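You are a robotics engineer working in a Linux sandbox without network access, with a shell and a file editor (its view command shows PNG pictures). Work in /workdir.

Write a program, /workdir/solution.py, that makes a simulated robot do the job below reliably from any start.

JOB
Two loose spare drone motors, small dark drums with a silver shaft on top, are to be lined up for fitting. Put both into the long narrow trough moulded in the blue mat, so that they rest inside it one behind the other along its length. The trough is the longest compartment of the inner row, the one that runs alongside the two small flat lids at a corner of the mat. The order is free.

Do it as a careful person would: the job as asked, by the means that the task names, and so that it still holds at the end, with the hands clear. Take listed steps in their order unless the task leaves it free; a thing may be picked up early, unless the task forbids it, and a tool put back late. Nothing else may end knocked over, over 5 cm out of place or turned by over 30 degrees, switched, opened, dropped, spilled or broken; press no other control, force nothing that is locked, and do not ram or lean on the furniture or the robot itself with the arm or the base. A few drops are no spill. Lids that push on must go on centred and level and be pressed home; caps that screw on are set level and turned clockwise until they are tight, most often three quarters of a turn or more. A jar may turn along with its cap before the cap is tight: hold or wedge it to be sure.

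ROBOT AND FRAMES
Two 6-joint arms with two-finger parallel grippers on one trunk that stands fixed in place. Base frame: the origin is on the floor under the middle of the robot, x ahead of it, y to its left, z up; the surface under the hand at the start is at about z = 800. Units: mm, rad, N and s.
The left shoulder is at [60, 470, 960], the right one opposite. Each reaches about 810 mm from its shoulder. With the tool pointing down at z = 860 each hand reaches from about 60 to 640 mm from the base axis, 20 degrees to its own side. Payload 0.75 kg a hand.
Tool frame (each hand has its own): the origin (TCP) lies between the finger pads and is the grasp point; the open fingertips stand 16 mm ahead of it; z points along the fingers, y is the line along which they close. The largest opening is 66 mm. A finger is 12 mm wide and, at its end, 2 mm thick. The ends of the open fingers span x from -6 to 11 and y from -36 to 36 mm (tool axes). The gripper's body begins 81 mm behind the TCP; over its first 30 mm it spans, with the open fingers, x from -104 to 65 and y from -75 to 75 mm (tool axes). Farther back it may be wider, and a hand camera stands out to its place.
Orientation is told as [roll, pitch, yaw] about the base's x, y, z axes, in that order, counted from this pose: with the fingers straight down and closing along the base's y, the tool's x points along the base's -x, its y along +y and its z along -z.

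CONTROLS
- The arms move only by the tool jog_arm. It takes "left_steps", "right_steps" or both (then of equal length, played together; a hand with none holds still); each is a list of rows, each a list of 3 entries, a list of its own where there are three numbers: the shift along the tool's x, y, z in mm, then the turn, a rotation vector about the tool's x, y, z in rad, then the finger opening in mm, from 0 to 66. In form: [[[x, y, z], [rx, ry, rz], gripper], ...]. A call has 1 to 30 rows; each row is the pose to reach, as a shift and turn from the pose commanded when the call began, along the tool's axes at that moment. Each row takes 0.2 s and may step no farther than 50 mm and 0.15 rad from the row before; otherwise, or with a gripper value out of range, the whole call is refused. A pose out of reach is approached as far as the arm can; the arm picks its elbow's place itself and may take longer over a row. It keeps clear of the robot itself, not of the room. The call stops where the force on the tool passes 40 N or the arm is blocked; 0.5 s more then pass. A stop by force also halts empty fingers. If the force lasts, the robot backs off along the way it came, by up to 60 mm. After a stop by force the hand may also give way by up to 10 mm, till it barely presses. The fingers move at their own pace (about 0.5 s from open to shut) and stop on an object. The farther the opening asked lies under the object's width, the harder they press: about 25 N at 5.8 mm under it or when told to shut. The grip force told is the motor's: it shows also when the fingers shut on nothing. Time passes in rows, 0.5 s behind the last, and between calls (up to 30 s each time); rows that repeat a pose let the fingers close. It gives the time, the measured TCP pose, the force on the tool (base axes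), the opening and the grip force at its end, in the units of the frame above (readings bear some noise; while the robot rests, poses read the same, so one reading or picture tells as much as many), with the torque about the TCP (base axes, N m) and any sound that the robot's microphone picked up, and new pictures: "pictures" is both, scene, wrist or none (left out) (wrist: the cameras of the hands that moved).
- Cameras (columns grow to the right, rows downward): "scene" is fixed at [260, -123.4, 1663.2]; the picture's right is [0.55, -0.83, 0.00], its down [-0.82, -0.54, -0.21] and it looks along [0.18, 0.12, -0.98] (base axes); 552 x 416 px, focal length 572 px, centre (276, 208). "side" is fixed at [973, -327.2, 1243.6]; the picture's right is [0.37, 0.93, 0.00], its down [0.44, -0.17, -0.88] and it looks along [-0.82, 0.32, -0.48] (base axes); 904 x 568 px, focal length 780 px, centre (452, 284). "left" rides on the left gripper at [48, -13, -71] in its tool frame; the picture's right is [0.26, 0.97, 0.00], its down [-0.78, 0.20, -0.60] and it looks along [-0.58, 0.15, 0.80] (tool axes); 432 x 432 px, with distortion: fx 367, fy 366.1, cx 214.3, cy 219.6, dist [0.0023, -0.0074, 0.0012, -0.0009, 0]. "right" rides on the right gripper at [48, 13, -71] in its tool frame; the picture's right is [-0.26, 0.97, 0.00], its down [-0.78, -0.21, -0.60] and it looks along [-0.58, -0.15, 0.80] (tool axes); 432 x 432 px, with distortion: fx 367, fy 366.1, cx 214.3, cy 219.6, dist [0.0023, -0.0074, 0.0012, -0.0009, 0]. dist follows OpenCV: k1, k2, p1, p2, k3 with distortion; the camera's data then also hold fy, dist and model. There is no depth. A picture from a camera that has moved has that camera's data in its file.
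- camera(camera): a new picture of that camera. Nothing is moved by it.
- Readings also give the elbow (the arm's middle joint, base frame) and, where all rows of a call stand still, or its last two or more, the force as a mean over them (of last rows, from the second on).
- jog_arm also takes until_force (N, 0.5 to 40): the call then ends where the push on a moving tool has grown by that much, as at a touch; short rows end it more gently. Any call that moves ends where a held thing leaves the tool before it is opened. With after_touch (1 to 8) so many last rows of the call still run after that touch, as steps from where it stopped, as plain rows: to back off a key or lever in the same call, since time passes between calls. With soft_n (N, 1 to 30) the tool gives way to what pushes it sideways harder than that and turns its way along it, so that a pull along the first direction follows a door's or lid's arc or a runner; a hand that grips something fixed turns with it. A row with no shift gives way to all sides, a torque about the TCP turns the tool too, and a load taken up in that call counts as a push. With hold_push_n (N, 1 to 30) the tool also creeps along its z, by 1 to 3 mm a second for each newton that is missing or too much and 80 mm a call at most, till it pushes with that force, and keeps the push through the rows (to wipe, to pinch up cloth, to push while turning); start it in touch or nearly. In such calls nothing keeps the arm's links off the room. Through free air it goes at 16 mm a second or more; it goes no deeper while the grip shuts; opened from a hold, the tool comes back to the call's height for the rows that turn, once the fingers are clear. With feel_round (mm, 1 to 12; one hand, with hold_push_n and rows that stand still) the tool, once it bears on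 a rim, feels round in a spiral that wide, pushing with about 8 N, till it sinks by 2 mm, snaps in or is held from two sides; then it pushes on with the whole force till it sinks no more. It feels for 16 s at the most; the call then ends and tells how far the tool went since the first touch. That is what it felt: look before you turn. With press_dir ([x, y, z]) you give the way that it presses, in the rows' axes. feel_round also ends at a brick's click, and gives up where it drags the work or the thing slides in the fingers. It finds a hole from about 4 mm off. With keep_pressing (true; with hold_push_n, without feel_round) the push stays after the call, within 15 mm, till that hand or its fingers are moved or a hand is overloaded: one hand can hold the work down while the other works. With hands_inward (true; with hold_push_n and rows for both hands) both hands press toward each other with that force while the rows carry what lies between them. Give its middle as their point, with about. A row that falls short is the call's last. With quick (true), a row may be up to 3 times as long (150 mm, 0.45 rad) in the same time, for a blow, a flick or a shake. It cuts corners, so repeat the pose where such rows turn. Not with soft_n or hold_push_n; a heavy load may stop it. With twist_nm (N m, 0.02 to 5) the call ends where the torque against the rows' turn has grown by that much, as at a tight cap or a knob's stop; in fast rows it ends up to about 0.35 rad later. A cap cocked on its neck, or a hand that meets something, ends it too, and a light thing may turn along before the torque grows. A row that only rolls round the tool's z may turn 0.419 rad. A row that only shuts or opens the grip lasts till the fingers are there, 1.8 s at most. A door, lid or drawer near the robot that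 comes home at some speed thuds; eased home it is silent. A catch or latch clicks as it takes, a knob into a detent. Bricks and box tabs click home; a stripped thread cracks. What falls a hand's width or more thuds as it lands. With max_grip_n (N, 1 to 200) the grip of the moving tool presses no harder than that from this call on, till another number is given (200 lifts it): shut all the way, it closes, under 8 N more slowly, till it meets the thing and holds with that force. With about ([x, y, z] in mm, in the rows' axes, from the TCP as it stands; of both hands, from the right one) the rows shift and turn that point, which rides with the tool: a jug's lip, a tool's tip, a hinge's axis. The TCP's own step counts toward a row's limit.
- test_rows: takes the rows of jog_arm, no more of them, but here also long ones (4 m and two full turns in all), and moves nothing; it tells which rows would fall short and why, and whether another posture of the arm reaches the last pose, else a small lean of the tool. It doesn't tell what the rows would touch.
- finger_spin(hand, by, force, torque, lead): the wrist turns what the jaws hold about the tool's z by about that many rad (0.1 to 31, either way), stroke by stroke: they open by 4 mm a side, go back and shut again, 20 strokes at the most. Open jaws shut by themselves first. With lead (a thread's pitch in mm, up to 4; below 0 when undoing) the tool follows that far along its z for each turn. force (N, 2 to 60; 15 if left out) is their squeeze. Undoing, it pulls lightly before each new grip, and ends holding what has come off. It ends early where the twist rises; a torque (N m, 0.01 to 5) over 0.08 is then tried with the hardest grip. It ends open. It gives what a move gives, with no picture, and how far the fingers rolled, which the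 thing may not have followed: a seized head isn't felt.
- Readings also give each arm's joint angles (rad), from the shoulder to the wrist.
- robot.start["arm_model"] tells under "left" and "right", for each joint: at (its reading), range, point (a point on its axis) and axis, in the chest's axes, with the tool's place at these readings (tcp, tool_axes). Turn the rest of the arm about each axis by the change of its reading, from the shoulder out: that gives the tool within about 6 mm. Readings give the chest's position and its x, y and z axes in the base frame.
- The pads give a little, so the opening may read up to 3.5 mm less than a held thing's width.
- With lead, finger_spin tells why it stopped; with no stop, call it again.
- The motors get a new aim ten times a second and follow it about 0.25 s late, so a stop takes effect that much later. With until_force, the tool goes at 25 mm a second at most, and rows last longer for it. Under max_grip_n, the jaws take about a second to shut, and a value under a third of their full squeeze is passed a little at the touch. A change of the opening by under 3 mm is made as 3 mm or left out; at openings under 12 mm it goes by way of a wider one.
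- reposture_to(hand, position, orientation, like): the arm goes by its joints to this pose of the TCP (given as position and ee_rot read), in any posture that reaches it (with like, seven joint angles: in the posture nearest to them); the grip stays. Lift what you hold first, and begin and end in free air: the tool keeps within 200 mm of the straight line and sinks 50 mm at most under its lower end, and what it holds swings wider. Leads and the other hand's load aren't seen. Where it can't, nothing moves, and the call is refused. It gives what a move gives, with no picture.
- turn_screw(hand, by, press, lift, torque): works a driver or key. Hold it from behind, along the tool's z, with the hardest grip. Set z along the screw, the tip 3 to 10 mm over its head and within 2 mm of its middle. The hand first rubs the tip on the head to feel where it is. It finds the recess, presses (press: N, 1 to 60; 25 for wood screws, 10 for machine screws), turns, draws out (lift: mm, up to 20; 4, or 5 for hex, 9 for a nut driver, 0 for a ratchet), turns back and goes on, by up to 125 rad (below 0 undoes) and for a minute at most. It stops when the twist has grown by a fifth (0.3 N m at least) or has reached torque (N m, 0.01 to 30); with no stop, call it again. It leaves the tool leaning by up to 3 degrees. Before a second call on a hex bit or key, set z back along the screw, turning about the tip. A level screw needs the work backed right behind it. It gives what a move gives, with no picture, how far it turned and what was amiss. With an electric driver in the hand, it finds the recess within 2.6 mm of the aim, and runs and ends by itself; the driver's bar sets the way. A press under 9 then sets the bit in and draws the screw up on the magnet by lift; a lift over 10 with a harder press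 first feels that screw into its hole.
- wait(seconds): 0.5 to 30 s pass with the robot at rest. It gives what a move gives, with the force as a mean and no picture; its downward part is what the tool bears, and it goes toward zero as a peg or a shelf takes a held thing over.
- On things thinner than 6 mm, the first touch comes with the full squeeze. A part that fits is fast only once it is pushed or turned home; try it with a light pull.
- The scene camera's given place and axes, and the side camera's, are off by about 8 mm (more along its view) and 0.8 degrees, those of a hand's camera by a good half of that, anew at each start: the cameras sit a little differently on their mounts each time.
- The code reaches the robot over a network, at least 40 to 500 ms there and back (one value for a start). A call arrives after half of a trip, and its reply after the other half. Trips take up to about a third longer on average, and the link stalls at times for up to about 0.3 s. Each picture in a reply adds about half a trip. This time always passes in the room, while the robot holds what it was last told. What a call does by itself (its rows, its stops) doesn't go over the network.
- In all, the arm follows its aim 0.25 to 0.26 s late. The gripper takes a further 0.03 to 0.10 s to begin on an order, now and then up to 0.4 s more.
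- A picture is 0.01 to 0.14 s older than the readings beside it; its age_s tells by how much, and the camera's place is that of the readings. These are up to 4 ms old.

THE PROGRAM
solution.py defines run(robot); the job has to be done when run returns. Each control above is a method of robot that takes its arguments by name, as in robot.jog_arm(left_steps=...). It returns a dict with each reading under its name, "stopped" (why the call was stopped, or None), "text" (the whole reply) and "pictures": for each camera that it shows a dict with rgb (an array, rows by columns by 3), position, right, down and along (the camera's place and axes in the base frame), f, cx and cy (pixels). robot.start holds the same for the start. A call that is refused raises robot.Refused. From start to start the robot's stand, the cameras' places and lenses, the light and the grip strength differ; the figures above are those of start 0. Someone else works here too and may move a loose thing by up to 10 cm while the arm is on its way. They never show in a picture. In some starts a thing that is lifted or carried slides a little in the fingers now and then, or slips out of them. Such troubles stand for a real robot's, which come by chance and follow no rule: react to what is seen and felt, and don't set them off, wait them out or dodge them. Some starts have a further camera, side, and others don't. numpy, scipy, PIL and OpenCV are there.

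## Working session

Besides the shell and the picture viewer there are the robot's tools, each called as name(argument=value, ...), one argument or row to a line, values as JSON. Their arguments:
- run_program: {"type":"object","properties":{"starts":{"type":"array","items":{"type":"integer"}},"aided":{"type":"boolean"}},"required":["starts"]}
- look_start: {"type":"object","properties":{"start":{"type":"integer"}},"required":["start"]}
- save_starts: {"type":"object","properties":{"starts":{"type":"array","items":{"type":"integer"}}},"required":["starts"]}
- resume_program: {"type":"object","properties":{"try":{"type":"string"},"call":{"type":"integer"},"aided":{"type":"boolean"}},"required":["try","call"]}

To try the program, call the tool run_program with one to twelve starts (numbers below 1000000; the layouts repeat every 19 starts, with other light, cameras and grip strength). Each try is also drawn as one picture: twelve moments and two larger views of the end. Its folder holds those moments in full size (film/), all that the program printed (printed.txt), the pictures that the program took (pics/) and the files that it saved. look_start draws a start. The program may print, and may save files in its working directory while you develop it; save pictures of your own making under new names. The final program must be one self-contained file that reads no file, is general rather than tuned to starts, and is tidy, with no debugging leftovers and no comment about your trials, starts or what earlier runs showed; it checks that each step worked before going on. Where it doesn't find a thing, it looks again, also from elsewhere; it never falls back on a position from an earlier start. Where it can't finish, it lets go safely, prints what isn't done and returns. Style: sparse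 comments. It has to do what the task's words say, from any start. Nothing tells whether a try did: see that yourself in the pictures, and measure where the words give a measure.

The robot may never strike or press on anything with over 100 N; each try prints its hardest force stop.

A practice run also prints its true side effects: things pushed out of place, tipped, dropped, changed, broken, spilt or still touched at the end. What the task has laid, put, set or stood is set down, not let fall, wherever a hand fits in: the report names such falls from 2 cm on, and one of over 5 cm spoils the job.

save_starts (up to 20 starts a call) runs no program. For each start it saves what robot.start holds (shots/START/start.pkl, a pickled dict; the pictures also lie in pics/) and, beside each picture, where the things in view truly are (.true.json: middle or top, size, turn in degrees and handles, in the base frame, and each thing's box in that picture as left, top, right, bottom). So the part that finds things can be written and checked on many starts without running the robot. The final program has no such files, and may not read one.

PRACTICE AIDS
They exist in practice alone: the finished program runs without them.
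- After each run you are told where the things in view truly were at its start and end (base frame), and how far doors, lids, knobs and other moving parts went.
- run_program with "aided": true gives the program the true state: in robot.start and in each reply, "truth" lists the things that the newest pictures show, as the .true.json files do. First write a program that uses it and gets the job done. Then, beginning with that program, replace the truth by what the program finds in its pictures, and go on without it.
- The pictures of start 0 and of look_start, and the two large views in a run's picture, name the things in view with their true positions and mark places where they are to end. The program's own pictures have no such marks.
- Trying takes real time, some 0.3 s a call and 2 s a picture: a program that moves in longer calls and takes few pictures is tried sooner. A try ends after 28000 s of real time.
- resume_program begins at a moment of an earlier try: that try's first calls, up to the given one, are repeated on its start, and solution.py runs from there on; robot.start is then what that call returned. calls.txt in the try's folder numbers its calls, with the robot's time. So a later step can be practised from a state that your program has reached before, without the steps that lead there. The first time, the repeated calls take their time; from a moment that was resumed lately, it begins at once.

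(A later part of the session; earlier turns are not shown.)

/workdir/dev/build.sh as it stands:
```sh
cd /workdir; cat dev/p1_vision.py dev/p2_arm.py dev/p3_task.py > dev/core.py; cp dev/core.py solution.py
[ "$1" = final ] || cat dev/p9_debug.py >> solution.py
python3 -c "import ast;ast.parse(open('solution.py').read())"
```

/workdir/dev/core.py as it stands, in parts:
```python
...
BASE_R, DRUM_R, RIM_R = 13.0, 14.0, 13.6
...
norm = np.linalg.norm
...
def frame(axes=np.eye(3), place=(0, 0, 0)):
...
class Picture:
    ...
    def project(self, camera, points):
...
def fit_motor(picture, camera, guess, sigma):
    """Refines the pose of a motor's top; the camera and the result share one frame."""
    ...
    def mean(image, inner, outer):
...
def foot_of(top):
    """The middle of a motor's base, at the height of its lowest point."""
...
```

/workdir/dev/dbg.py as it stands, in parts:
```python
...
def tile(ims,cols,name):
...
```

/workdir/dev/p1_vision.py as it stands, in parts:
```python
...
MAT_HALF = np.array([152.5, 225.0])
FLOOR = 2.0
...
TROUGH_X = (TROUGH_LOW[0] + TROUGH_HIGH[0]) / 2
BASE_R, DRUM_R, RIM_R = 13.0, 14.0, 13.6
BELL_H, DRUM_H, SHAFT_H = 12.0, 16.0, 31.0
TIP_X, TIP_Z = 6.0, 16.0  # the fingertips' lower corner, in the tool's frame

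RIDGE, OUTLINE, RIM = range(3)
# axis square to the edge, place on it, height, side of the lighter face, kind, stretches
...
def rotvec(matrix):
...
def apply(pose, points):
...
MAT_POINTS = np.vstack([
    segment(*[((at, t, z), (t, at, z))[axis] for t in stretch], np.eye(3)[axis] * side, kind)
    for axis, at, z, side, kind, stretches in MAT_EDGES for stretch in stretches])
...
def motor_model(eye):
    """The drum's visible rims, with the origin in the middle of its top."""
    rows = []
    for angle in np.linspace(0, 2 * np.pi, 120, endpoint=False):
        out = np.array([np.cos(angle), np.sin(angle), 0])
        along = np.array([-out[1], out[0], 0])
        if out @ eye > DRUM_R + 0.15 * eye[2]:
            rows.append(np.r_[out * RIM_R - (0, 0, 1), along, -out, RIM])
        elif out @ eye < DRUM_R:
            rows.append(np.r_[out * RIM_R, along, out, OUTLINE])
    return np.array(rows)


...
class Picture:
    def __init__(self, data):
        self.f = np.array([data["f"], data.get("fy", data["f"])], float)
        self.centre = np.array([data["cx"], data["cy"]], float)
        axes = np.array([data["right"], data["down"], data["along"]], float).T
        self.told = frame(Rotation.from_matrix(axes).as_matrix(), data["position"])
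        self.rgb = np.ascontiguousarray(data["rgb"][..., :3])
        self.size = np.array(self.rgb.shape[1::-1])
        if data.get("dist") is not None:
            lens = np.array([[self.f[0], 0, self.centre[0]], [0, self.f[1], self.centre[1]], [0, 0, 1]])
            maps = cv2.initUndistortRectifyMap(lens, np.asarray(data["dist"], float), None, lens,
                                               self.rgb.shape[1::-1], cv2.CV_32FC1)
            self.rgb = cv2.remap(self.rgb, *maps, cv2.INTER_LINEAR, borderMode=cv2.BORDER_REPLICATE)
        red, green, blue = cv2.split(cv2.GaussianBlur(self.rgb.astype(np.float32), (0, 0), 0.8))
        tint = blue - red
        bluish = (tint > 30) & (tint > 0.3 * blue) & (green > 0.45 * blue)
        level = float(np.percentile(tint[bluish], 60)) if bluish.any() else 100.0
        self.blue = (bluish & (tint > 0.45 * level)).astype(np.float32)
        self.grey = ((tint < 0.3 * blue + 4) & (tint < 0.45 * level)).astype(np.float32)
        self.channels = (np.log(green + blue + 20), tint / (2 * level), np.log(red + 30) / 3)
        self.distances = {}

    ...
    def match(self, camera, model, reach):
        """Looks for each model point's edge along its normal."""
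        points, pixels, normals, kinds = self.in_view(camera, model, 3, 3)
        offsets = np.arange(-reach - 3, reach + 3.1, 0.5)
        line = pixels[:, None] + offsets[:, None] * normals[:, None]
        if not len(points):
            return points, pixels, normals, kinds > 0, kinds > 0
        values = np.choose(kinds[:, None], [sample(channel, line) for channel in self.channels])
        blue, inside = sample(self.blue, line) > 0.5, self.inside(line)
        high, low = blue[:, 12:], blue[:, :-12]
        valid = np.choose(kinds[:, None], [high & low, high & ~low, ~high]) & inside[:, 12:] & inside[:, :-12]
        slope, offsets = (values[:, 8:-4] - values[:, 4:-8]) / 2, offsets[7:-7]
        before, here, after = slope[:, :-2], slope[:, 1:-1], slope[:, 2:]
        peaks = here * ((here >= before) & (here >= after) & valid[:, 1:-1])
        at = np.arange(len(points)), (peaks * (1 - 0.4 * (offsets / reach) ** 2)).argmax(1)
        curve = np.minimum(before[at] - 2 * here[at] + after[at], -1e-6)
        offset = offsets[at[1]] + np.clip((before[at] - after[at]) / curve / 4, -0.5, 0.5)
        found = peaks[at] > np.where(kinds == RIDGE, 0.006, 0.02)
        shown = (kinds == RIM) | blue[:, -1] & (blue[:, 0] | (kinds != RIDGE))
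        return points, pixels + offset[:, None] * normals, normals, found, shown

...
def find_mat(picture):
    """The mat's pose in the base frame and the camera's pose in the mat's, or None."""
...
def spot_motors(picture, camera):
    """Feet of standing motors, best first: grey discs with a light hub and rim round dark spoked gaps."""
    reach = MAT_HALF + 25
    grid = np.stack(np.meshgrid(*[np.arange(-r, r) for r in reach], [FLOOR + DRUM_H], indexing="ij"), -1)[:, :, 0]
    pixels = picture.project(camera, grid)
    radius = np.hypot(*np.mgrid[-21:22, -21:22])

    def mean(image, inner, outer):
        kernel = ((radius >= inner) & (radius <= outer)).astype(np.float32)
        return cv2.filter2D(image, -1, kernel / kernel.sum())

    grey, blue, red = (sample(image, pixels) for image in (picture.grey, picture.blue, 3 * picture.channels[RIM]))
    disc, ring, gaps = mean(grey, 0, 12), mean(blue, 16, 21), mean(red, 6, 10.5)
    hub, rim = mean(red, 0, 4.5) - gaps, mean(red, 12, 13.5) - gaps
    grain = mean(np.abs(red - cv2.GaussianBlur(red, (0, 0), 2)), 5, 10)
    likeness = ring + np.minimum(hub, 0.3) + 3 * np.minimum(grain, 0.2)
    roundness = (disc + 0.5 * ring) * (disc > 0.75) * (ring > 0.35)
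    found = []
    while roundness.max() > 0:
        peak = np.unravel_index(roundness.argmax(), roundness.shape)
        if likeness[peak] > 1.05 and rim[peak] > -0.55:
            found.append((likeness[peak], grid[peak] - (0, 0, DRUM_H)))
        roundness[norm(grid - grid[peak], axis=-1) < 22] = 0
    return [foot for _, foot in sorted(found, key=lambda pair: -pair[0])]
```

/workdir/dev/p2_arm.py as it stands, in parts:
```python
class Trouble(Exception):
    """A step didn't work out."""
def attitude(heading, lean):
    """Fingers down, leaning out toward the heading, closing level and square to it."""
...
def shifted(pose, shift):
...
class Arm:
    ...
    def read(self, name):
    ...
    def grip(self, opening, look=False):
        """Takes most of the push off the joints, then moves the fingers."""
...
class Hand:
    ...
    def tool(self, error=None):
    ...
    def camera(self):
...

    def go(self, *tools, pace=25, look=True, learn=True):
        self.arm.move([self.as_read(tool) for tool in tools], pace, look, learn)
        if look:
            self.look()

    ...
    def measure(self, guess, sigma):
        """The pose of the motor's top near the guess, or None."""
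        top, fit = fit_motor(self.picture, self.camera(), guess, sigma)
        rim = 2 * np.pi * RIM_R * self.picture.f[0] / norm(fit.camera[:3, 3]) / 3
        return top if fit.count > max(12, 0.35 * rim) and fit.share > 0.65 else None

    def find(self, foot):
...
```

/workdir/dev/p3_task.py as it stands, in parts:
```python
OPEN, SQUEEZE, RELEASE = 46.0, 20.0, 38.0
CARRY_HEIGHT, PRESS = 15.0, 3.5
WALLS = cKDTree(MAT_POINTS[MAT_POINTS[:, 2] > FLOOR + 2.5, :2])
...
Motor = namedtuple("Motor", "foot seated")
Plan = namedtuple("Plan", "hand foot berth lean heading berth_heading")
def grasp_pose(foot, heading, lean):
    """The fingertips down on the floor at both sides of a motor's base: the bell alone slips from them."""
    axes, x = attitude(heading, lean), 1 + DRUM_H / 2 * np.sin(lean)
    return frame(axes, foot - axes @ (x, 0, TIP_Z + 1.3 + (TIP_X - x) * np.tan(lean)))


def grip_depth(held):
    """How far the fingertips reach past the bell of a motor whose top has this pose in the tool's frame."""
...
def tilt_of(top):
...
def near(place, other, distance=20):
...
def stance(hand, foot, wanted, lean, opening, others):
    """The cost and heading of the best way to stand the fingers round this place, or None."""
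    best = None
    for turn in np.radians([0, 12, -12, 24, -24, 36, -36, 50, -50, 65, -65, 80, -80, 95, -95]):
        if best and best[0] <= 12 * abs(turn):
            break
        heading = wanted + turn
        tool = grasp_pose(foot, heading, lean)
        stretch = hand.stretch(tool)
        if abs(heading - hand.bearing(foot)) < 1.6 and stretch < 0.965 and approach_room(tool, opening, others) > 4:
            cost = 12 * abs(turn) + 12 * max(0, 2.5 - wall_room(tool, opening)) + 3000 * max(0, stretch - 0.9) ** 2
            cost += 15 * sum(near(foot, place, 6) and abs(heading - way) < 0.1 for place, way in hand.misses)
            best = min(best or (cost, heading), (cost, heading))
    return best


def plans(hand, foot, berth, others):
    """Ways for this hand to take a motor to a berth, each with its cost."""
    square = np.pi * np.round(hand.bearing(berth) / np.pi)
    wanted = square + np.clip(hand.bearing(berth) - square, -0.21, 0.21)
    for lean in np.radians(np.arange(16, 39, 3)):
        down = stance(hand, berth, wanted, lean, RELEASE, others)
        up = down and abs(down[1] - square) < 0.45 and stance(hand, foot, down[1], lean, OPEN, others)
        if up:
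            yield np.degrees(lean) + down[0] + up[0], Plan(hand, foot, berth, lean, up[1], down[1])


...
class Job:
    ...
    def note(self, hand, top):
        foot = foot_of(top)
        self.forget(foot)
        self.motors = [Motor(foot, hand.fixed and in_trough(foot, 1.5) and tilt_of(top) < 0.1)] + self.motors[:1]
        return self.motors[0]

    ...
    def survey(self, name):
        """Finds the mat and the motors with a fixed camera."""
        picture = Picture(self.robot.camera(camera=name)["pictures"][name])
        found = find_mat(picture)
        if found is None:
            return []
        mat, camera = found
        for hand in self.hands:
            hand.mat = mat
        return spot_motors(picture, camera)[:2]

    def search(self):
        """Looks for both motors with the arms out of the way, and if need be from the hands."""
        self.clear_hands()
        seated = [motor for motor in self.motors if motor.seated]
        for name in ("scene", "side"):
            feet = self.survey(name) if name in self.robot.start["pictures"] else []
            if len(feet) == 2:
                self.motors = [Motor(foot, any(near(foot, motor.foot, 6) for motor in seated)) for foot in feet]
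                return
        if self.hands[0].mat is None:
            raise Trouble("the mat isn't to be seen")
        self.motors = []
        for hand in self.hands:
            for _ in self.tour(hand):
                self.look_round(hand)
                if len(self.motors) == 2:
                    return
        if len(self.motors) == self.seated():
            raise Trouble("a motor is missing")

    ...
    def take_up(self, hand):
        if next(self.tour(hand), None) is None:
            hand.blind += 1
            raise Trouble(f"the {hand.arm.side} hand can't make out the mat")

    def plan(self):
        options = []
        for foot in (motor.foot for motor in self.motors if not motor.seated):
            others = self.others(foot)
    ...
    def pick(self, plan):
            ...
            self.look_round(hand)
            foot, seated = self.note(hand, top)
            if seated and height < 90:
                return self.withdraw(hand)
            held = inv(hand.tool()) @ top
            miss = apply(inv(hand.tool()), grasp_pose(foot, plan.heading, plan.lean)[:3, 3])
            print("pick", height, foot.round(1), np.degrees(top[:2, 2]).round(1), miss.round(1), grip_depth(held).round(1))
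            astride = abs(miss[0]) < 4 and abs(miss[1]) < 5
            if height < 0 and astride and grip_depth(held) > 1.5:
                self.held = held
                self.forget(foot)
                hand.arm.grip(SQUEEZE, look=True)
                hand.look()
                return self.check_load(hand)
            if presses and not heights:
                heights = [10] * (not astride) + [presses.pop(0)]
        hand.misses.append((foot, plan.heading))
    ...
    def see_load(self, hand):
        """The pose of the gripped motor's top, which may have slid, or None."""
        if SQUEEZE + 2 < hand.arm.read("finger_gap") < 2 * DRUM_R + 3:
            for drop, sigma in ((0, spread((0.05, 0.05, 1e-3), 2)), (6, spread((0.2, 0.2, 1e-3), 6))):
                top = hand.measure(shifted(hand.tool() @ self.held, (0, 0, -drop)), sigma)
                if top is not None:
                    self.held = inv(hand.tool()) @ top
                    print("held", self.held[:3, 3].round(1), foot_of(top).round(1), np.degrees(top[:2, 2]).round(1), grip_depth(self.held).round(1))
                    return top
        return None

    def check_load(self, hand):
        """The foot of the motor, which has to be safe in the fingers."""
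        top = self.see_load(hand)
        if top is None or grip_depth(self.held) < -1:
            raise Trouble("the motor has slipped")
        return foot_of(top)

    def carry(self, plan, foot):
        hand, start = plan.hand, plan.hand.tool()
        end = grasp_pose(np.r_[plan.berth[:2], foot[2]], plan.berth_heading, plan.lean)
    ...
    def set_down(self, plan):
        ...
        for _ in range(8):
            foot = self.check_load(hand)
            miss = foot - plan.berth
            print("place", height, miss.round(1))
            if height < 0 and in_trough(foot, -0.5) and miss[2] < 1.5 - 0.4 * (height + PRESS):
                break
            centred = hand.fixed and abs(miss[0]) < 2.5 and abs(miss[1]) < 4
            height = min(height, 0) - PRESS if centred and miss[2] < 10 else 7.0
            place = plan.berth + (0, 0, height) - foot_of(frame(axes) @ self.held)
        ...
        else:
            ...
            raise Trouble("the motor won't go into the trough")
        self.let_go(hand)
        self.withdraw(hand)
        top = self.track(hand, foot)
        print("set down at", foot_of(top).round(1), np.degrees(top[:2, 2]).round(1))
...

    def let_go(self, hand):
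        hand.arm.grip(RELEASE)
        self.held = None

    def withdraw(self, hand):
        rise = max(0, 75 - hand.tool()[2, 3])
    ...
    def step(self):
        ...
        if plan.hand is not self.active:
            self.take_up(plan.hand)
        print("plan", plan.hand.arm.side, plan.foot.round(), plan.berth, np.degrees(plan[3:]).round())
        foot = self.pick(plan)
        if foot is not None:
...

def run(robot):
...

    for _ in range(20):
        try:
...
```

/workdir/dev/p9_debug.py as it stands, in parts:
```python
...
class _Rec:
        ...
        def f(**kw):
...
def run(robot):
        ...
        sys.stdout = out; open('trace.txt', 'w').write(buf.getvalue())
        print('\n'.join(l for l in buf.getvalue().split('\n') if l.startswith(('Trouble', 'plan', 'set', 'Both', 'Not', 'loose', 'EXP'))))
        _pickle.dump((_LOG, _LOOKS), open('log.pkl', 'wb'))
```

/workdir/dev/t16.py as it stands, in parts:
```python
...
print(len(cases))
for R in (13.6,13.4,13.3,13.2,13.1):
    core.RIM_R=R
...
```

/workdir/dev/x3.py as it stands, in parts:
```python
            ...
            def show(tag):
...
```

View /tmp/show.png

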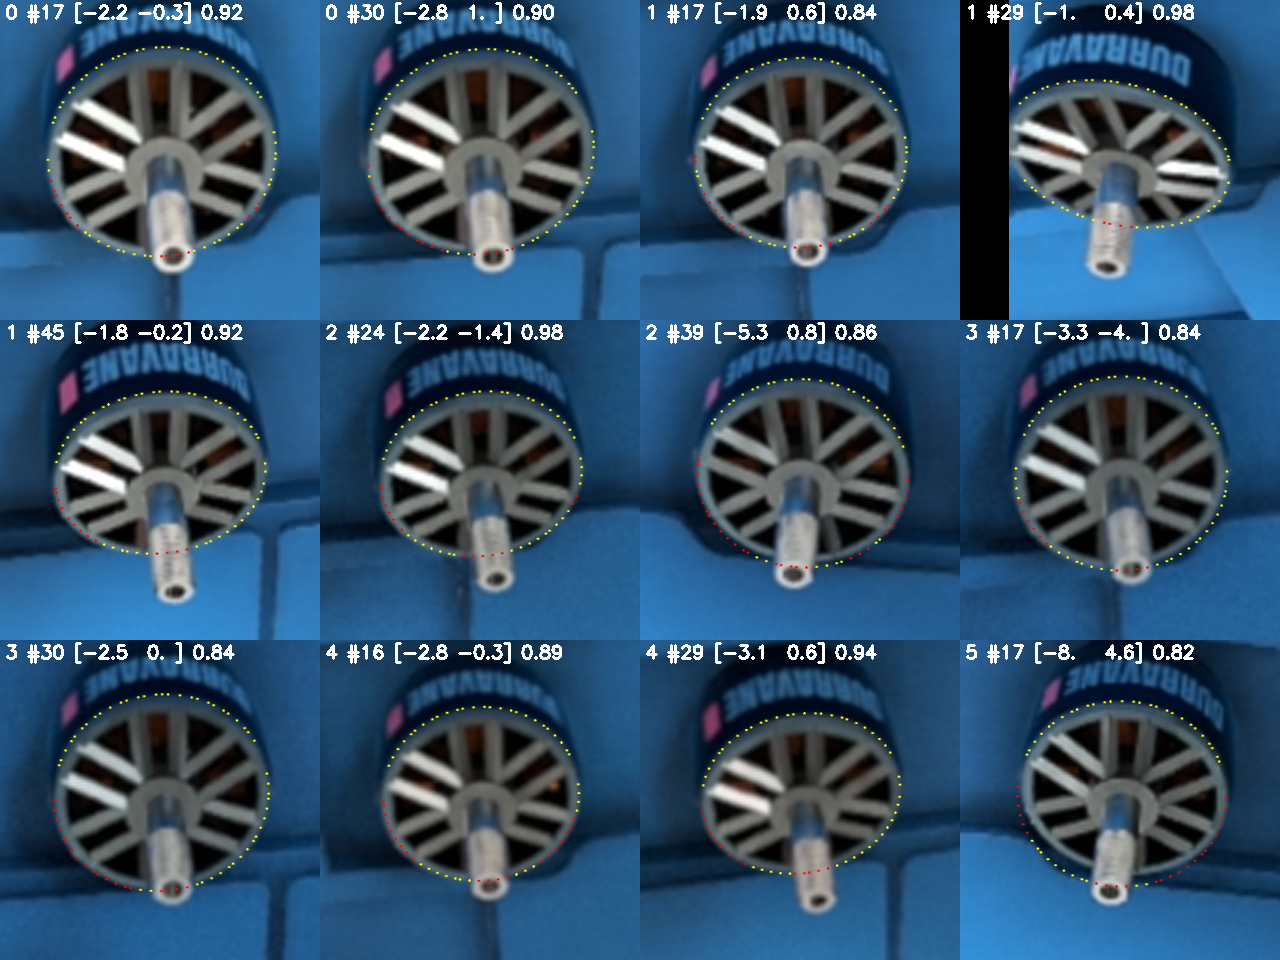

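```bash
cd /workdir && python3 - <<'EOF'
import re
p=open('dev/p1_vision.py').read()
p=p.replace("RIDGE, OUTLINE, RIM = range(3)","RIDGE, OUTLINE, RIM, HUE = range(4)")
p=p.replace("rows.append(np.r_[out * RIM_R, along, out, OUTLINE])","rows.append(np.r_[out * RIM_R, along, out, HUE])")
p=p.replace("np.log(red + 30) / 3)","np.log(red + 30) / 3, tint / (blue + red + 20))")
p=p.replace("[high & low, high & ~low, ~high])","[high & low, high & ~low, ~high, high & ~low])")
p=p.replace("13.0, 14.0, 13.6","13.0, 14.0, 13.25")
open('dev/p1_vision.py','w').write(p)
EOF
sh dev/build.sh; sed -i 's/(13.6,13.4,13.3,13.2,13.1)/(13.4,13.25,13.1)/' dev/t16.py; python3 dev/t16.py; python3 dev/t17.py
```

```text
45
13.4 0 19 [ 1.7  0.7 -0.5 -1.3  0.   9.2] [0.6 0.6 0.4 0.2 0.2 0.3]
13.4 100 5 [ 1.4  0.3 -0.3 -1.4  0.3  9.7] [0.8 0.4 0.4 0.1 0.3 0.2]
13.4 118 9 [ 1.5  0.8 -0.5 -1.2  0.6  9.9] [0.3 0.5 0.3 0.3 0.2 0.1]
13.4 160 12 [ 1.6  0.6 -0.6 -1.2  0.6  9.5] [0.5 0.3 0.6 0.4 0.5 0.3]
13.25 0 19 [ 1.   0.7  0.1 -1.3  0.   9.2] [0.5 0.6 0.4 0.2 0.2 0.3]
13.25 100 5 [ 0.6  0.2  0.5 -1.5  0.3  9.8] [0.8 0.4 0.6 0.1 0.3 0.2]
13.25 118 9 [ 0.7  0.8  0.3 -1.4  0.6  9.9] [0.3 0.6 0.3 0.3 0.2 0.1]
13.25 160 12 [ 0.9  0.6  0.3 -1.8  0.6  9.5] [0.5 0.3 0.6 0.4 0.4 0.3]
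13.1 0 19 [ 0.2  0.7  0.7 -1.4  0.   9.3] [0.5 0.6 0.4 0.2 0.2 0.2]
13.1 100 5 [-0.2  0.2  1.2 -1.5  0.2  9.8] [0.7 0.4 0.7 0.1 0.3 0.2]
13.1 118 9 [-0.1  0.7  1.2 -1.5  0.6  9.9] [0.3 0.6 0.4 0.3 0.2 0.1]
13.1 160 12 [ 0.3  0.6  1.1 -2.4  0.5  9.5] [0.4 0.3 0.6 0.5 0.4 0.3]
runs/009_start0 17 [90.5 73.   3. ] [-2.  -0.7]
runs/009_start0 30 [ 89.1 133.2   2.6] [-2.3  0.3]
runs/009_start1 17 [88.4 75.7  1.9] [-2.9 -0.2]
runs/009_start1 29 [87.2 76.1  2.8] [-1.   0.3]
runs/009_start1 45 [ 89.2 133.1   1.7] [-2.  -0.3]
runs/009_start2 24 [88.6 75.7  1.5] [-2.6 -0.3]
runs/009_start2 39 [ 90.4 193.8   0.4] [-3.7 -0.4]
runs/009_start3 17 [89.2 75.7  2.8] [-1.7 -0.9]
runs/009_start3 30 [ 90.3 132.7   2.1] [-2.2 -0.8]
runs/009_start4 16 [89.9 73.8  0.9] [-3.8 -0.5]
runs/009_start4 29 [ 87.8 135.1   1.3] [-3.1 -0.2]
runs/009_start5 17 [ 87.5 189.8   0.8] [-3.3  1.2]
```

View /tmp/show.png

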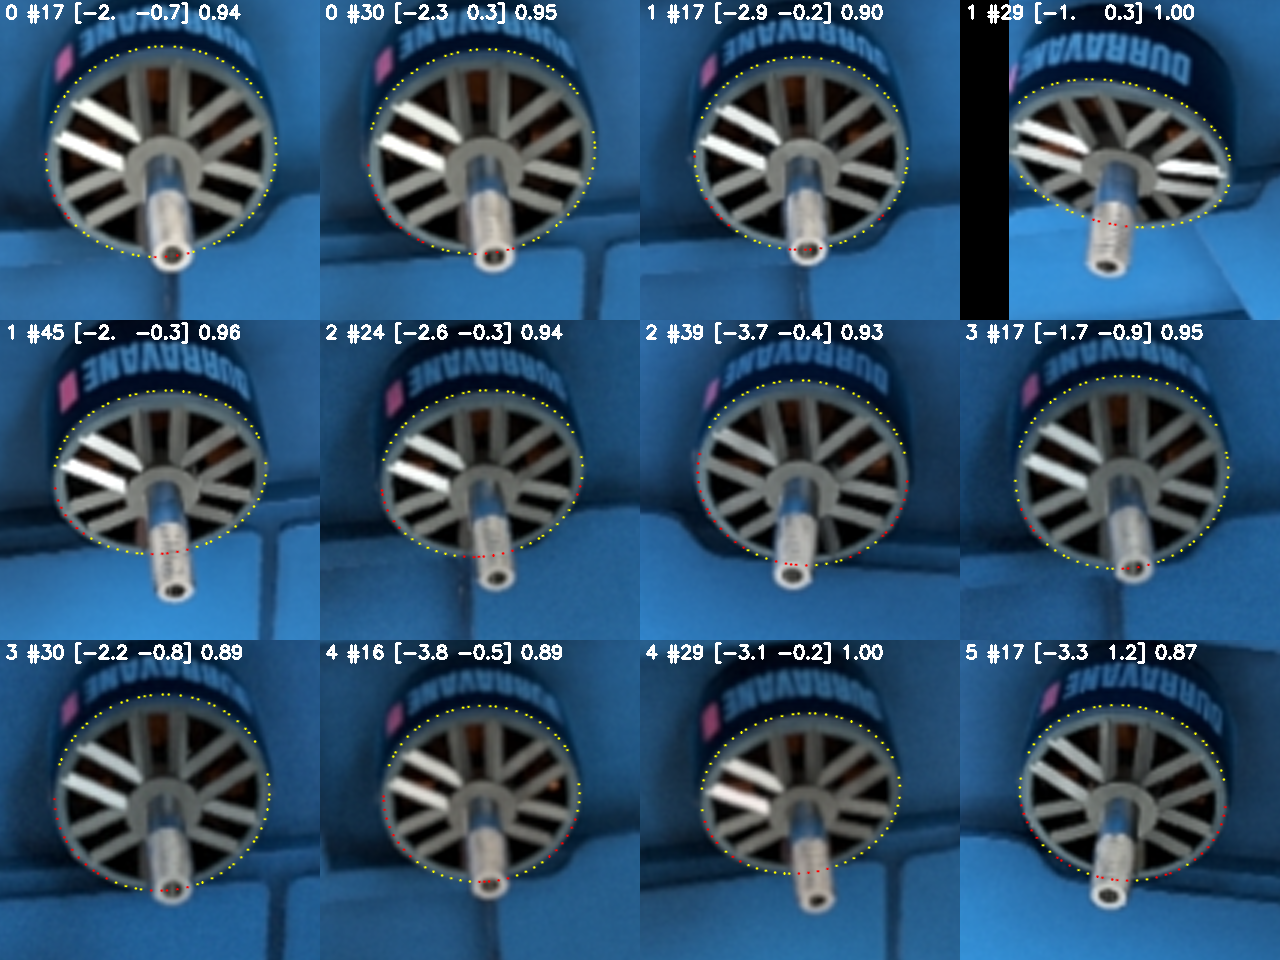

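```bash
cd /workdir && cat > dev/t18.py <<'EOF'
import sys; sys.path.insert(0,'dev')
from dbg import *
import core
from core import *
T=np.array([[12.5,115,18],[-7.5,185,18]])
END={0:[(536,-92),(538,-153)],1:[(536,-42),(535,-100)],2:[(536,68),(535,-50)],3:[(537,-93),(536,-150)],4:[(534,-40),(536,-102)],5:[(534,64)]}
cases=[]
for run in sorted(glob.glob('runs/009_*')):
    s_=int(run[-1])
    TT=np.vstack([T]+[[x-447.5,y-(-225,-175,-125)[s_%3],18] for x,y in END[s_]])
    LOG,LOOKS=pickle.load(open(f'{run}/log.pkl','rb'))
    for L in LOOKS:
        if not L['tops'] or not L['ok'] or LOG[L['call']][2][L['side']+'_finger_gap']<36: continue
        g,s,t=L['tops'][0]
        if t is None: continue
        d=norm(TT-t[:3,3],axis=1)
        if d.min()<7: cases.append((Picture(LOG[L['call']][2]['pictures'][L['side']]),L['camera'],TT[d.argmin()],s,d.argmin()>1))
print(len(cases))
def mk(rn,zn,rf):
    def motor_model(eye):
        rows = []
        for angle in np.linspace(0, 2 * np.pi, 120, endpoint=False):
            out = np.array([np.cos(angle), np.sin(angle), 0])
            along = np.array([-out[1], out[0], 0])
            if out @ eye > DRUM_R + 0.15 * eye[2]:
                rows.append(np.r_[out * rn - (0, 0, zn), along, -out, RIM])
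            elif out @ eye < DRUM_R:
                rows.append(np.r_[out * rf, along, out, HUE])
        return np.array(rows)
    return motor_model
for P in ((13.25,1.5,13.25),(13.25,1.7,13.25),(13.2,1.7,13.2),(13.1,1.7,13.2),(13.4,1.5,13.1)):
    core.motor_model=mk(*P)
    E=[];D=[]
    for pic,cam,t,s,tr in cases:
        top,fit=fit_motor(pic,cam,frame(place=t+(1,0,-1)),s)
        E.append(np.r_[foot_of(top)+(0,0,16)-t,np.degrees(top[:2,2]),fit.share*10]); D.append(1000 if tr else norm(cam[:3,3]-t))
    E=np.array(E);D=np.array(D)
    for lo,hi in ((0,118),(118,160),(160,250),(999,1001)):
        k=(D>lo)&(D<hi); print(P,lo,k.sum(),E[k].mean(0),E[k].std(0))
EOF
python3 dev/t18.py
```

```text
60
(13.25, 1.5, 13.25) 0 24 [ 1.4  0.6 -0.  -0.4  0.1  9.4] [0.7 0.6 0.4 0.3 0.3 0.3]
(13.25, 1.5, 13.25) 118 9 [ 1.2  0.6  0.1 -0.4  0.6 10. ] [0.3 0.5 0.3 0.3 0.3 0.1]
(13.25, 1.5, 13.25) 160 12 [ 1.5  0.4 -0.1 -0.8  0.6  9.5] [0.4 0.4 0.5 0.6 0.5 0.3]
(13.25, 1.5, 13.25) 999 15 [ 0.8  0.6 -0.2 -1.6  0.1  9.4] [0.4 0.3 0.7 0.6 0.7 0.4]
(13.25, 1.7, 13.25) 0 24 [ 1.5  0.6 -0.  -0.   0.1  9.4] [0.7 0.6 0.5 0.3 0.3 0.3]
(13.25, 1.7, 13.25) 118 9 [ 1.2  0.6  0.  -0.   0.6  9.9] [0.3 0.5 0.3 0.4 0.3 0.1]
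(13.25, 1.7, 13.25) 160 12 [ 1.5  0.4 -0.1 -0.4  0.7  9.5] [0.5 0.4 0.5 0.6 0.5 0.3]
(13.25, 1.7, 13.25) 999 15 [ 0.8  0.6 -0.1 -1.2  0.1  9.5] [0.4 0.3 0.7 0.6 0.6 0.4]
(13.2, 1.7, 13.2) 0 24 [ 1.2  0.6  0.2 -0.   0.1  9.4] [0.7 0.6 0.5 0.3 0.3 0.3]
(13.2, 1.7, 13.2) 118 9 [ 1.   0.6  0.3 -0.1  0.6  9.9] [0.4 0.5 0.3 0.3 0.3 0.1]
(13.2, 1.7, 13.2) 160 12 [ 1.3  0.4  0.1 -0.6  0.7  9.5] [0.5 0.4 0.6 0.6 0.5 0.3]
(13.2, 1.7, 13.2) 999 15 [ 0.6  0.7  0.1 -1.3  0.1  9.5] [0.4 0.3 0.7 0.6 0.6 0.4]
(13.1, 1.7, 13.2) 0 24 [ 1.1  0.6  0.2 -0.2  0.1  9.5] [0.7 0.6 0.5 0.3 0.3 0.3]
(13.1, 1.7, 13.2) 118 9 [ 0.8  0.6  0.4 -0.2  0.6 10. ] [0.4 0.6 0.3 0.4 0.3 0. ]
(13.1, 1.7, 13.2) 160 12 [ 1.1  0.4  0.3 -0.8  0.7  9.5] [0.4 0.4 0.5 0.6 0.5 0.3]
(13.1, 1.7, 13.2) 999 15 [ 0.4  0.7  0.3 -1.5  0.1  9.4] [0.4 0.3 0.7 0.6 0.6 0.4]
(13.4, 1.5, 13.1) 0 24 [0.9 0.6 0.5 0.1 0.2 9.1] [0.6 0.6 0.5 0.2 0.2 0.2]
(13.4, 1.5, 13.1) 118 9 [ 1.   0.6  0.4 -0.2  0.6  9.9] [0.3 0.5 0.3 0.3 0.3 0.1]
(13.4, 1.5, 13.1) 160 12 [ 1.5  0.4  0.  -0.8  0.6  9.5] [0.4 0.4 0.5 0.6 0.5 0.4]
(13.4, 1.5, 13.1) 999 15 [ 1.   0.7 -0.2 -1.6 -0.   9.4] [0.6 0.3 0.8 0.7 0.7 0.4]
```

```bash
cd /workdir && python3 - <<'EOF'
def edit(name,*pairs):
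    p=open(name).read()
    for a,b in pairs:
        assert p.count(a)==1,(a,p.count(a))
        p=p.replace(a,b)
    open(name,'w').write(p)
edit('dev/p1_vision.py',("13.0, 14.0, 13.25","13.0, 14.0, 13.2"),("out * RIM_R - (0, 0, 1),","out * RIM_R - (0, 0, 1.7),"),
 ("BELL_H, DRUM_H, SHAFT_H = 12.0,","BELL_H, DRUM_H, SHAFT_H = 13.0,"))
edit('dev/p2_arm.py',
("""        rim = 2 * np.pi * RIM_R * self.picture.f[0] / norm(fit.camera[:3, 3]) / 3
        return top if fit.count > max(12, 0.35 * rim) and fit.share > 0.65 else None
""","""        width = 2 * RIM_R * self.picture.f[0] / norm(fit.camera[:3, 3])
        return top if fit.count > max(14, width / 4) and fit.share > 0.65 else None
"""),
("""    def go(self, *tools,""","""    def gripping(self):
        return SQUEEZE + 2 < self.arm.read("finger_gap") < 2 * DRUM_R + 3

    def go(self, *tools,"""))
edit('dev/p3_task.py',
("CARRY_HEIGHT, PRESS = 15.0, 3.5","CARRY_HEIGHT, PRESS = 15.0, 3.7"),
("attitude(heading, lean), 1 + DRUM_H","attitude(heading, lean), 2 + DRUM_H"),
("TIP_Z + 1.3 + (TIP_X","TIP_Z + (TIP_X"),
("3000 * max(0, stretch - 0.9) ** 2","(35 * max(0, stretch - 0.9)) ** 4"),
("""            yield np.degrees(lean) + down[0] + up[0], Plan(hand, foot, berth, lean, up[1], down[1])
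""","""            grazing = 650 * max(0, lean - 0.38) ** 2
            yield np.degrees(lean) + grazing + down[0] + up[0], Plan(hand, foot, berth, lean, up[1], down[1])
"""),
("tilt_of(top) < 0.1)]","tilt_of(top) < 0.09)]"),
("""        for hand in self.hands:
            hand.mat = mat
""","""        for hand in self.hands:
            if hand.mat is None or np.abs(apply(hand.mat, WALLS.data3) - apply(mat, WALLS.data3)).max() > 45:
                hand.mat, hand.error = mat, (np.eye(3), np.zeros(3))
""".replace("WALLS.data3","MAT_POINTS[:, :3]").replace("np.abs(apply(hand.mat, MAT_POINTS[:, :3]) - apply(mat, MAT_POINTS[:, :3])).max() > 45","not near(hand.mat[:3, 3], mat[:3, 3], 45)")),
("near(foot, motor.foot, 6) for motor in seated","near(foot, motor.foot, 7) for motor in seated"),
("""            raise Trouble(f"the {hand.arm.side} hand can't make out the mat")
""","""            raise Trouble(f"the {hand.arm.side} hand can't make out the mat")
        for other in self.hands:
            if other.anchor is None:
                other.error = np.eye(3), hand.error[1]
"""),
("grip_depth(held) > 1.5:","grip_depth(held) > 1.8:"),
("""        if SQUEEZE + 2 < hand.arm.read("finger_gap") < 2 * DRUM_R + 3:
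""","""        if hand.gripping():
"""),
("""    def check_load(self, hand):
        \"\"\"The foot of the motor, which has to be safe in the fingers.\"\"\"
        top = self.see_load(hand)
        if top is None or grip_depth(self.held) < -1:
""","""    def check_load(self, hand, least_depth=-0.5):
        \"\"\"The foot of the motor, which has to be in the fingers still.\"\"\"
        top = self.see_load(hand)
        if top is None or grip_depth(self.held) < least_depth:
"""),
("""            foot = self.check_load(hand)
            miss = foot - plan.berth
""","""            foot = self.check_load(hand, -BELL_H)
            miss = foot - plan.berth
"""),
("miss[2] < 1.5 - 0.4 * (height + PRESS)","miss[2] < 2.5 - 0.3 * (height + PRESS)"),
("centred and miss[2] < 10 else 7.0","centred and miss[2] < 11.5 else 8.5"),
("""            top = self.see_load(hand)
            height = foot_of(hand.tool() @ self.held)[2] - (FLOOR if top is not None else CARRY_HEIGHT)
            if height > 2:
                hand.go(shifted(hand.tool(), (0, 0, -height - 1)), pace=5, look=False, learn=False)
            self.let_go(hand)
        self.withdraw(hand)
""","""            if hand.gripping():
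                ground = CARRY_HEIGHT if self.see_load(hand) is None else FLOOR
                height = foot_of(hand.tool() @ self.held)[2] - ground
                if height > 2:
                    hand.go(shifted(hand.tool(), (0, 0, -height - 1)), pace=5, look=False, learn=False)
                hand.arm.grip(RELEASE)
        self.held = None
        hand.arm.opening = max(hand.arm.opening, RELEASE)
        self.withdraw(hand)
"""),
("""        self.let_go(hand)
        self.withdraw(hand)
        top = self.track""","""        hand.arm.grip(RELEASE)
        self.held = None
        self.withdraw(hand)
        top = self.track"""),
("""    def let_go(self, hand):
        hand.arm.grip(RELEASE)
        self.held = None

""",""),
("""            self.take_up(plan.hand)
""","""            self.take_up(plan.hand)
            return False
"""),
("for _ in range(20):","for _ in range(24):"),
)
EOF
sh dev/build.sh; python3 dev/t13.py; cat > dev/t19.py <<'EOF'
import sys; sys.path.insert(0,'dev')
from core import *; from dbg import *
for s in range(20):
    st=pickle.load(open(f'shots/{s}/start.pkl','rb'))
    pic=Picture(st['pictures']['side']); t=time.time()
    m=find_mat(pic)
    print(s, None if m is None else (m[0][:2,3], np.degrees(rotvec(m[0][:3,:3]))[2].round(1), [f[:2] for f in spot_motors(pic,m[1])]), round(time.time()-t,1))
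EOF
python3 dev/t19.py
```

```text
[[np.float64(1.13), np.float64(1.07), np.float64(1.16), np.float64(1.0), np.float64(1.23), np.float64(1.03)], [np.float64(0.77), np.float64(0.81), np.float64(0.71), np.float64(0.83), np.float64(0.71), np.float64(0.75)]]
0 right [ 12. 115.   2.] [89.2 73.   2. ] [16. 12. 12.] 0.814 0.866 [array([ 12., 115.,  34.]), array([89., 73., 34.])] 0.4
0 right [ -8. 185.   2.] [ 89.2 132.    2. ] [16. 12. 12.] 0.879 0.926 [array([ -8., 185.,  34.]), array([ 89., 132.,  34.])] 0.1
[[np.float64(1.06), np.float64(1.0), np.float64(1.09), np.float64(0.93), np.float64(1.16), np.float64(0.96)], [np.float64(0.83), np.float64(0.87), np.float64(0.77), np.float64(0.89), np.float64(0.76), np.float64(0.81)]]
1 right [ 12. 115.   2.] [89.2 73.   2. ] [16. 12. 12.] 0.874 0.916 [array([ 12., 115.,  34.]), array([89., 73., 34.])] 0.4
1 right [ -8. 185.   2.] [ 89.2 121.    2. ] [22. 12. 12.] 0.92 0.939 [array([ -9., 185.,  34.]), array([ 88., 121.,  34.])] 0.2
[[np.float64(0.99), np.float64(0.93), np.float64(1.02), np.float64(0.87), np.float64(1.09), np.float64(0.89)], [np.float64(0.89), np.float64(0.93), np.float64(0.83), np.float64(0.96), np.float64(0.82), np.float64(0.88)]]
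2 left [ -8. 185.   2.] [ 89.2 194.    2. ] [ 19. -12. -12.] 0.839 0.936 [array([ -9., 185.,  34.]), array([ 88., 194.,  34.])] 0.5
2 right [ 12. 115.   2.] [89.2 73.   2. ] [22. 12. 12.] 0.912 0.942 [array([ 11., 115.,  34.]), array([88., 73., 34.])] 0.2
0 (array([ 449.7, -225. ]), np.float64(0.4), [array([ 13.5, 115. ]), array([ -5.5, 185. ])]) 2.4
1 (array([ 447.8, -167.6]), np.float64(0.0), []) 1.9
2 (array([ 448. , -135.4]), np.float64(0.7), [array([176.5,   5. ]), array([176.5,  33. ]), array([176.5, -17. ])]) 2.0
3 (array([ 451.6, -219.1]), np.float64(-0.2), [array([ 12.5, 115. ]), array([ -6.5, 184. ])]) 1.9
4 (array([ 450.6, -175.2]), np.float64(-0.2), []) 1.8
5 (array([ 449.5, -124.9]), np.float64(-0.0), []) 1.7
6 (array([ 444.1, -216.1]), np.float64(-0.3), [array([176.5,   4. ]), array([176.5,  39. ]), array([176.5, -19. ])]) 1.9
7 (array([ 448.3, -180. ]), np.float64(-0.3), []) 1.7
8 (array([ 439. , -126.4]), np.float64(-0.1), []) 1.9
9 (array([ 447.9, -217.1]), np.float64(0.1), [array([ 12.5, 115. ]), array([176.5,  43. ]), array([176.5,  65. ]), array([ -5.5, 184. ])]) 2.3
10 (array([ 450.9, -173.1]), np.float64(-0.2), [array([176.5,  -3. ]), array([176.5, -48. ]), array([176.5, -25. ])]) 2.6
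11 (array([ 444. , -132.4]), np.float64(0.6), [array([ 13.5, 114. ])]) 2.7
12 (array([ 447.7, -225.1]), np.float64(-0.3), [array([176.5, 190. ]), array([176.5, 212. ]), array([176.5,  25. ])]) 2.2
13 (array([ 446.6, -167.3]), np.float64(-0.1), [array([176.5,  22. ]), array([176.5,  66. ]), array([176.5,  44. ])]) 2.0
14 (array([ 447.5, -115. ]), np.float64(0.3), []) 1.9
15 (array([ 444.2, -168.5]), np.float64(0.1), []) 2.2
16 (array([ 436. , -135.7]), np.float64(-0.5), []) 2.3
17 (array([ 457.1, -181.4]), np.float64(0.2), []) 2.3
18 (array([ 454.6, -125.8]), np.float64(0.0), [array([176.5,  -6. ]), array([176.5,  19. ])]) 2.4
19 (array([ 446.3, -228.6]), np.float64(0.2), [array([176.5,  39. ]), array([176.5,  61. ]), array([176.5,  16. ])]) 2.5
```

```bash
cd /workdir && cat > dev/t20.py <<'EOF'
import sys; sys.path.insert(0,'dev')
from core import *; from dbg import *
ims=[]
for s in (1,2,5,9):
    st=pickle.load(open(f'shots/{s}/start.pkl','rb'))
    pic=Picture(st['pictures']['side']); m=find_mat(pic)
    im=pic.rgb.copy()
    for f in spot_motors(pic,m[1]): cv2.circle(im,tuple(np.int32(pic.project(m[1],f+(0,0,16)))),14,(255,0,0),1)
    for f in ([12.5,115,18],[-7.5,185,18]): cv2.circle(im,tuple(np.int32(pic.project(m[1],np.array(f)))),22,(255,255,0),1)
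    ims.append(im)
tile(ims,2,'/tmp/show.png')
EOF
python3 dev/t20.py
```

```text
(no output)
```

View /tmp/show.png

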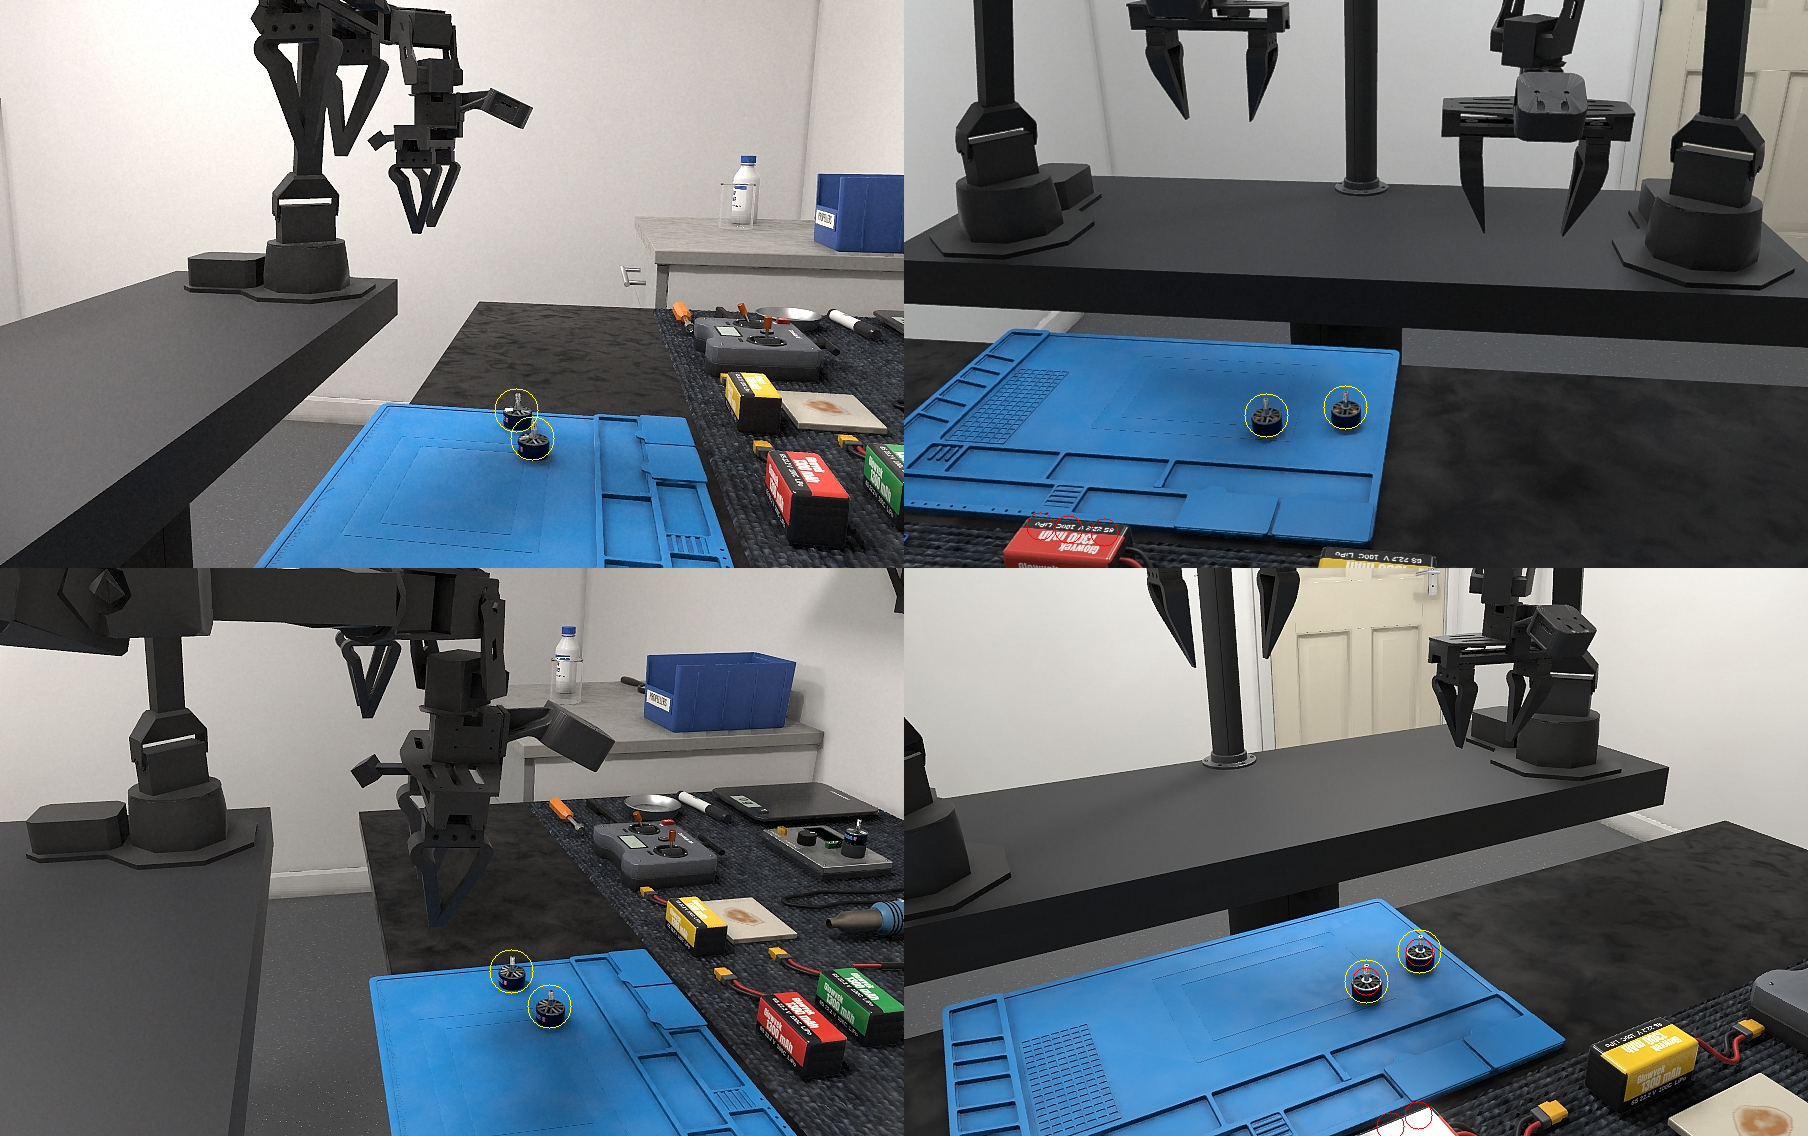

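```bash
cd /workdir && cat > dev/ed.py <<'EOF'
def edit(name,*pairs):
    p=open(name).read()
    for a,b in pairs:
        assert p.count(a)==1,(a,p.count(a))
        p=p.replace(a,b)
    open(name,'w').write(p)
EOF
python3 - <<'EOF'
import sys; sys.path.insert(0,'dev')
from ed import edit
edit('dev/p1_vision.py',("roundness = (disc + 0.5 * ring) * (disc > 0.75) * (ring > 0.35)",
 "roundness = (disc + 0.5 * ring) * (disc > 0.75) * (ring > 0.35) * (np.abs(grid[..., :2]) < MAT_HALF).all(-1)"))
edit('dev/p3_task.py',
("""        for name in ("scene", "side"):
            feet = self.survey(name) if name in self.robot.start["pictures"] else []
            if len(feet) == 2:
                self.motors = [Motor(foot, any(near(foot, motor.foot, 7) for motor in seated)) for foot in feet]
                return
        if self.hands[0].mat is None:
""","""        feet = self.survey("scene")
        if len(feet) == 2:
            self.motors = [Motor(foot, any(near(foot, motor.foot, 7) for motor in seated)) for foot in feet]
            return
        if self.hands[0].mat is None and "side" in self.robot.start["pictures"]:
            self.survey("side")
        if self.hands[0].mat is None:
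"""))
edit('dev/p9_debug.py',("if l.startswith(('Trouble', 'plan', 'set', 'Both', 'Not', 'loose', 'EXP'))","if l.startswith(('Trouble', 'Both', 'Not', 'EXP'))"),
 ("print('\\n'.join(l for l","print('\\n'.join(l[:70] for l"))
EOF
sh dev/build.sh
```

```text
(no output)
```

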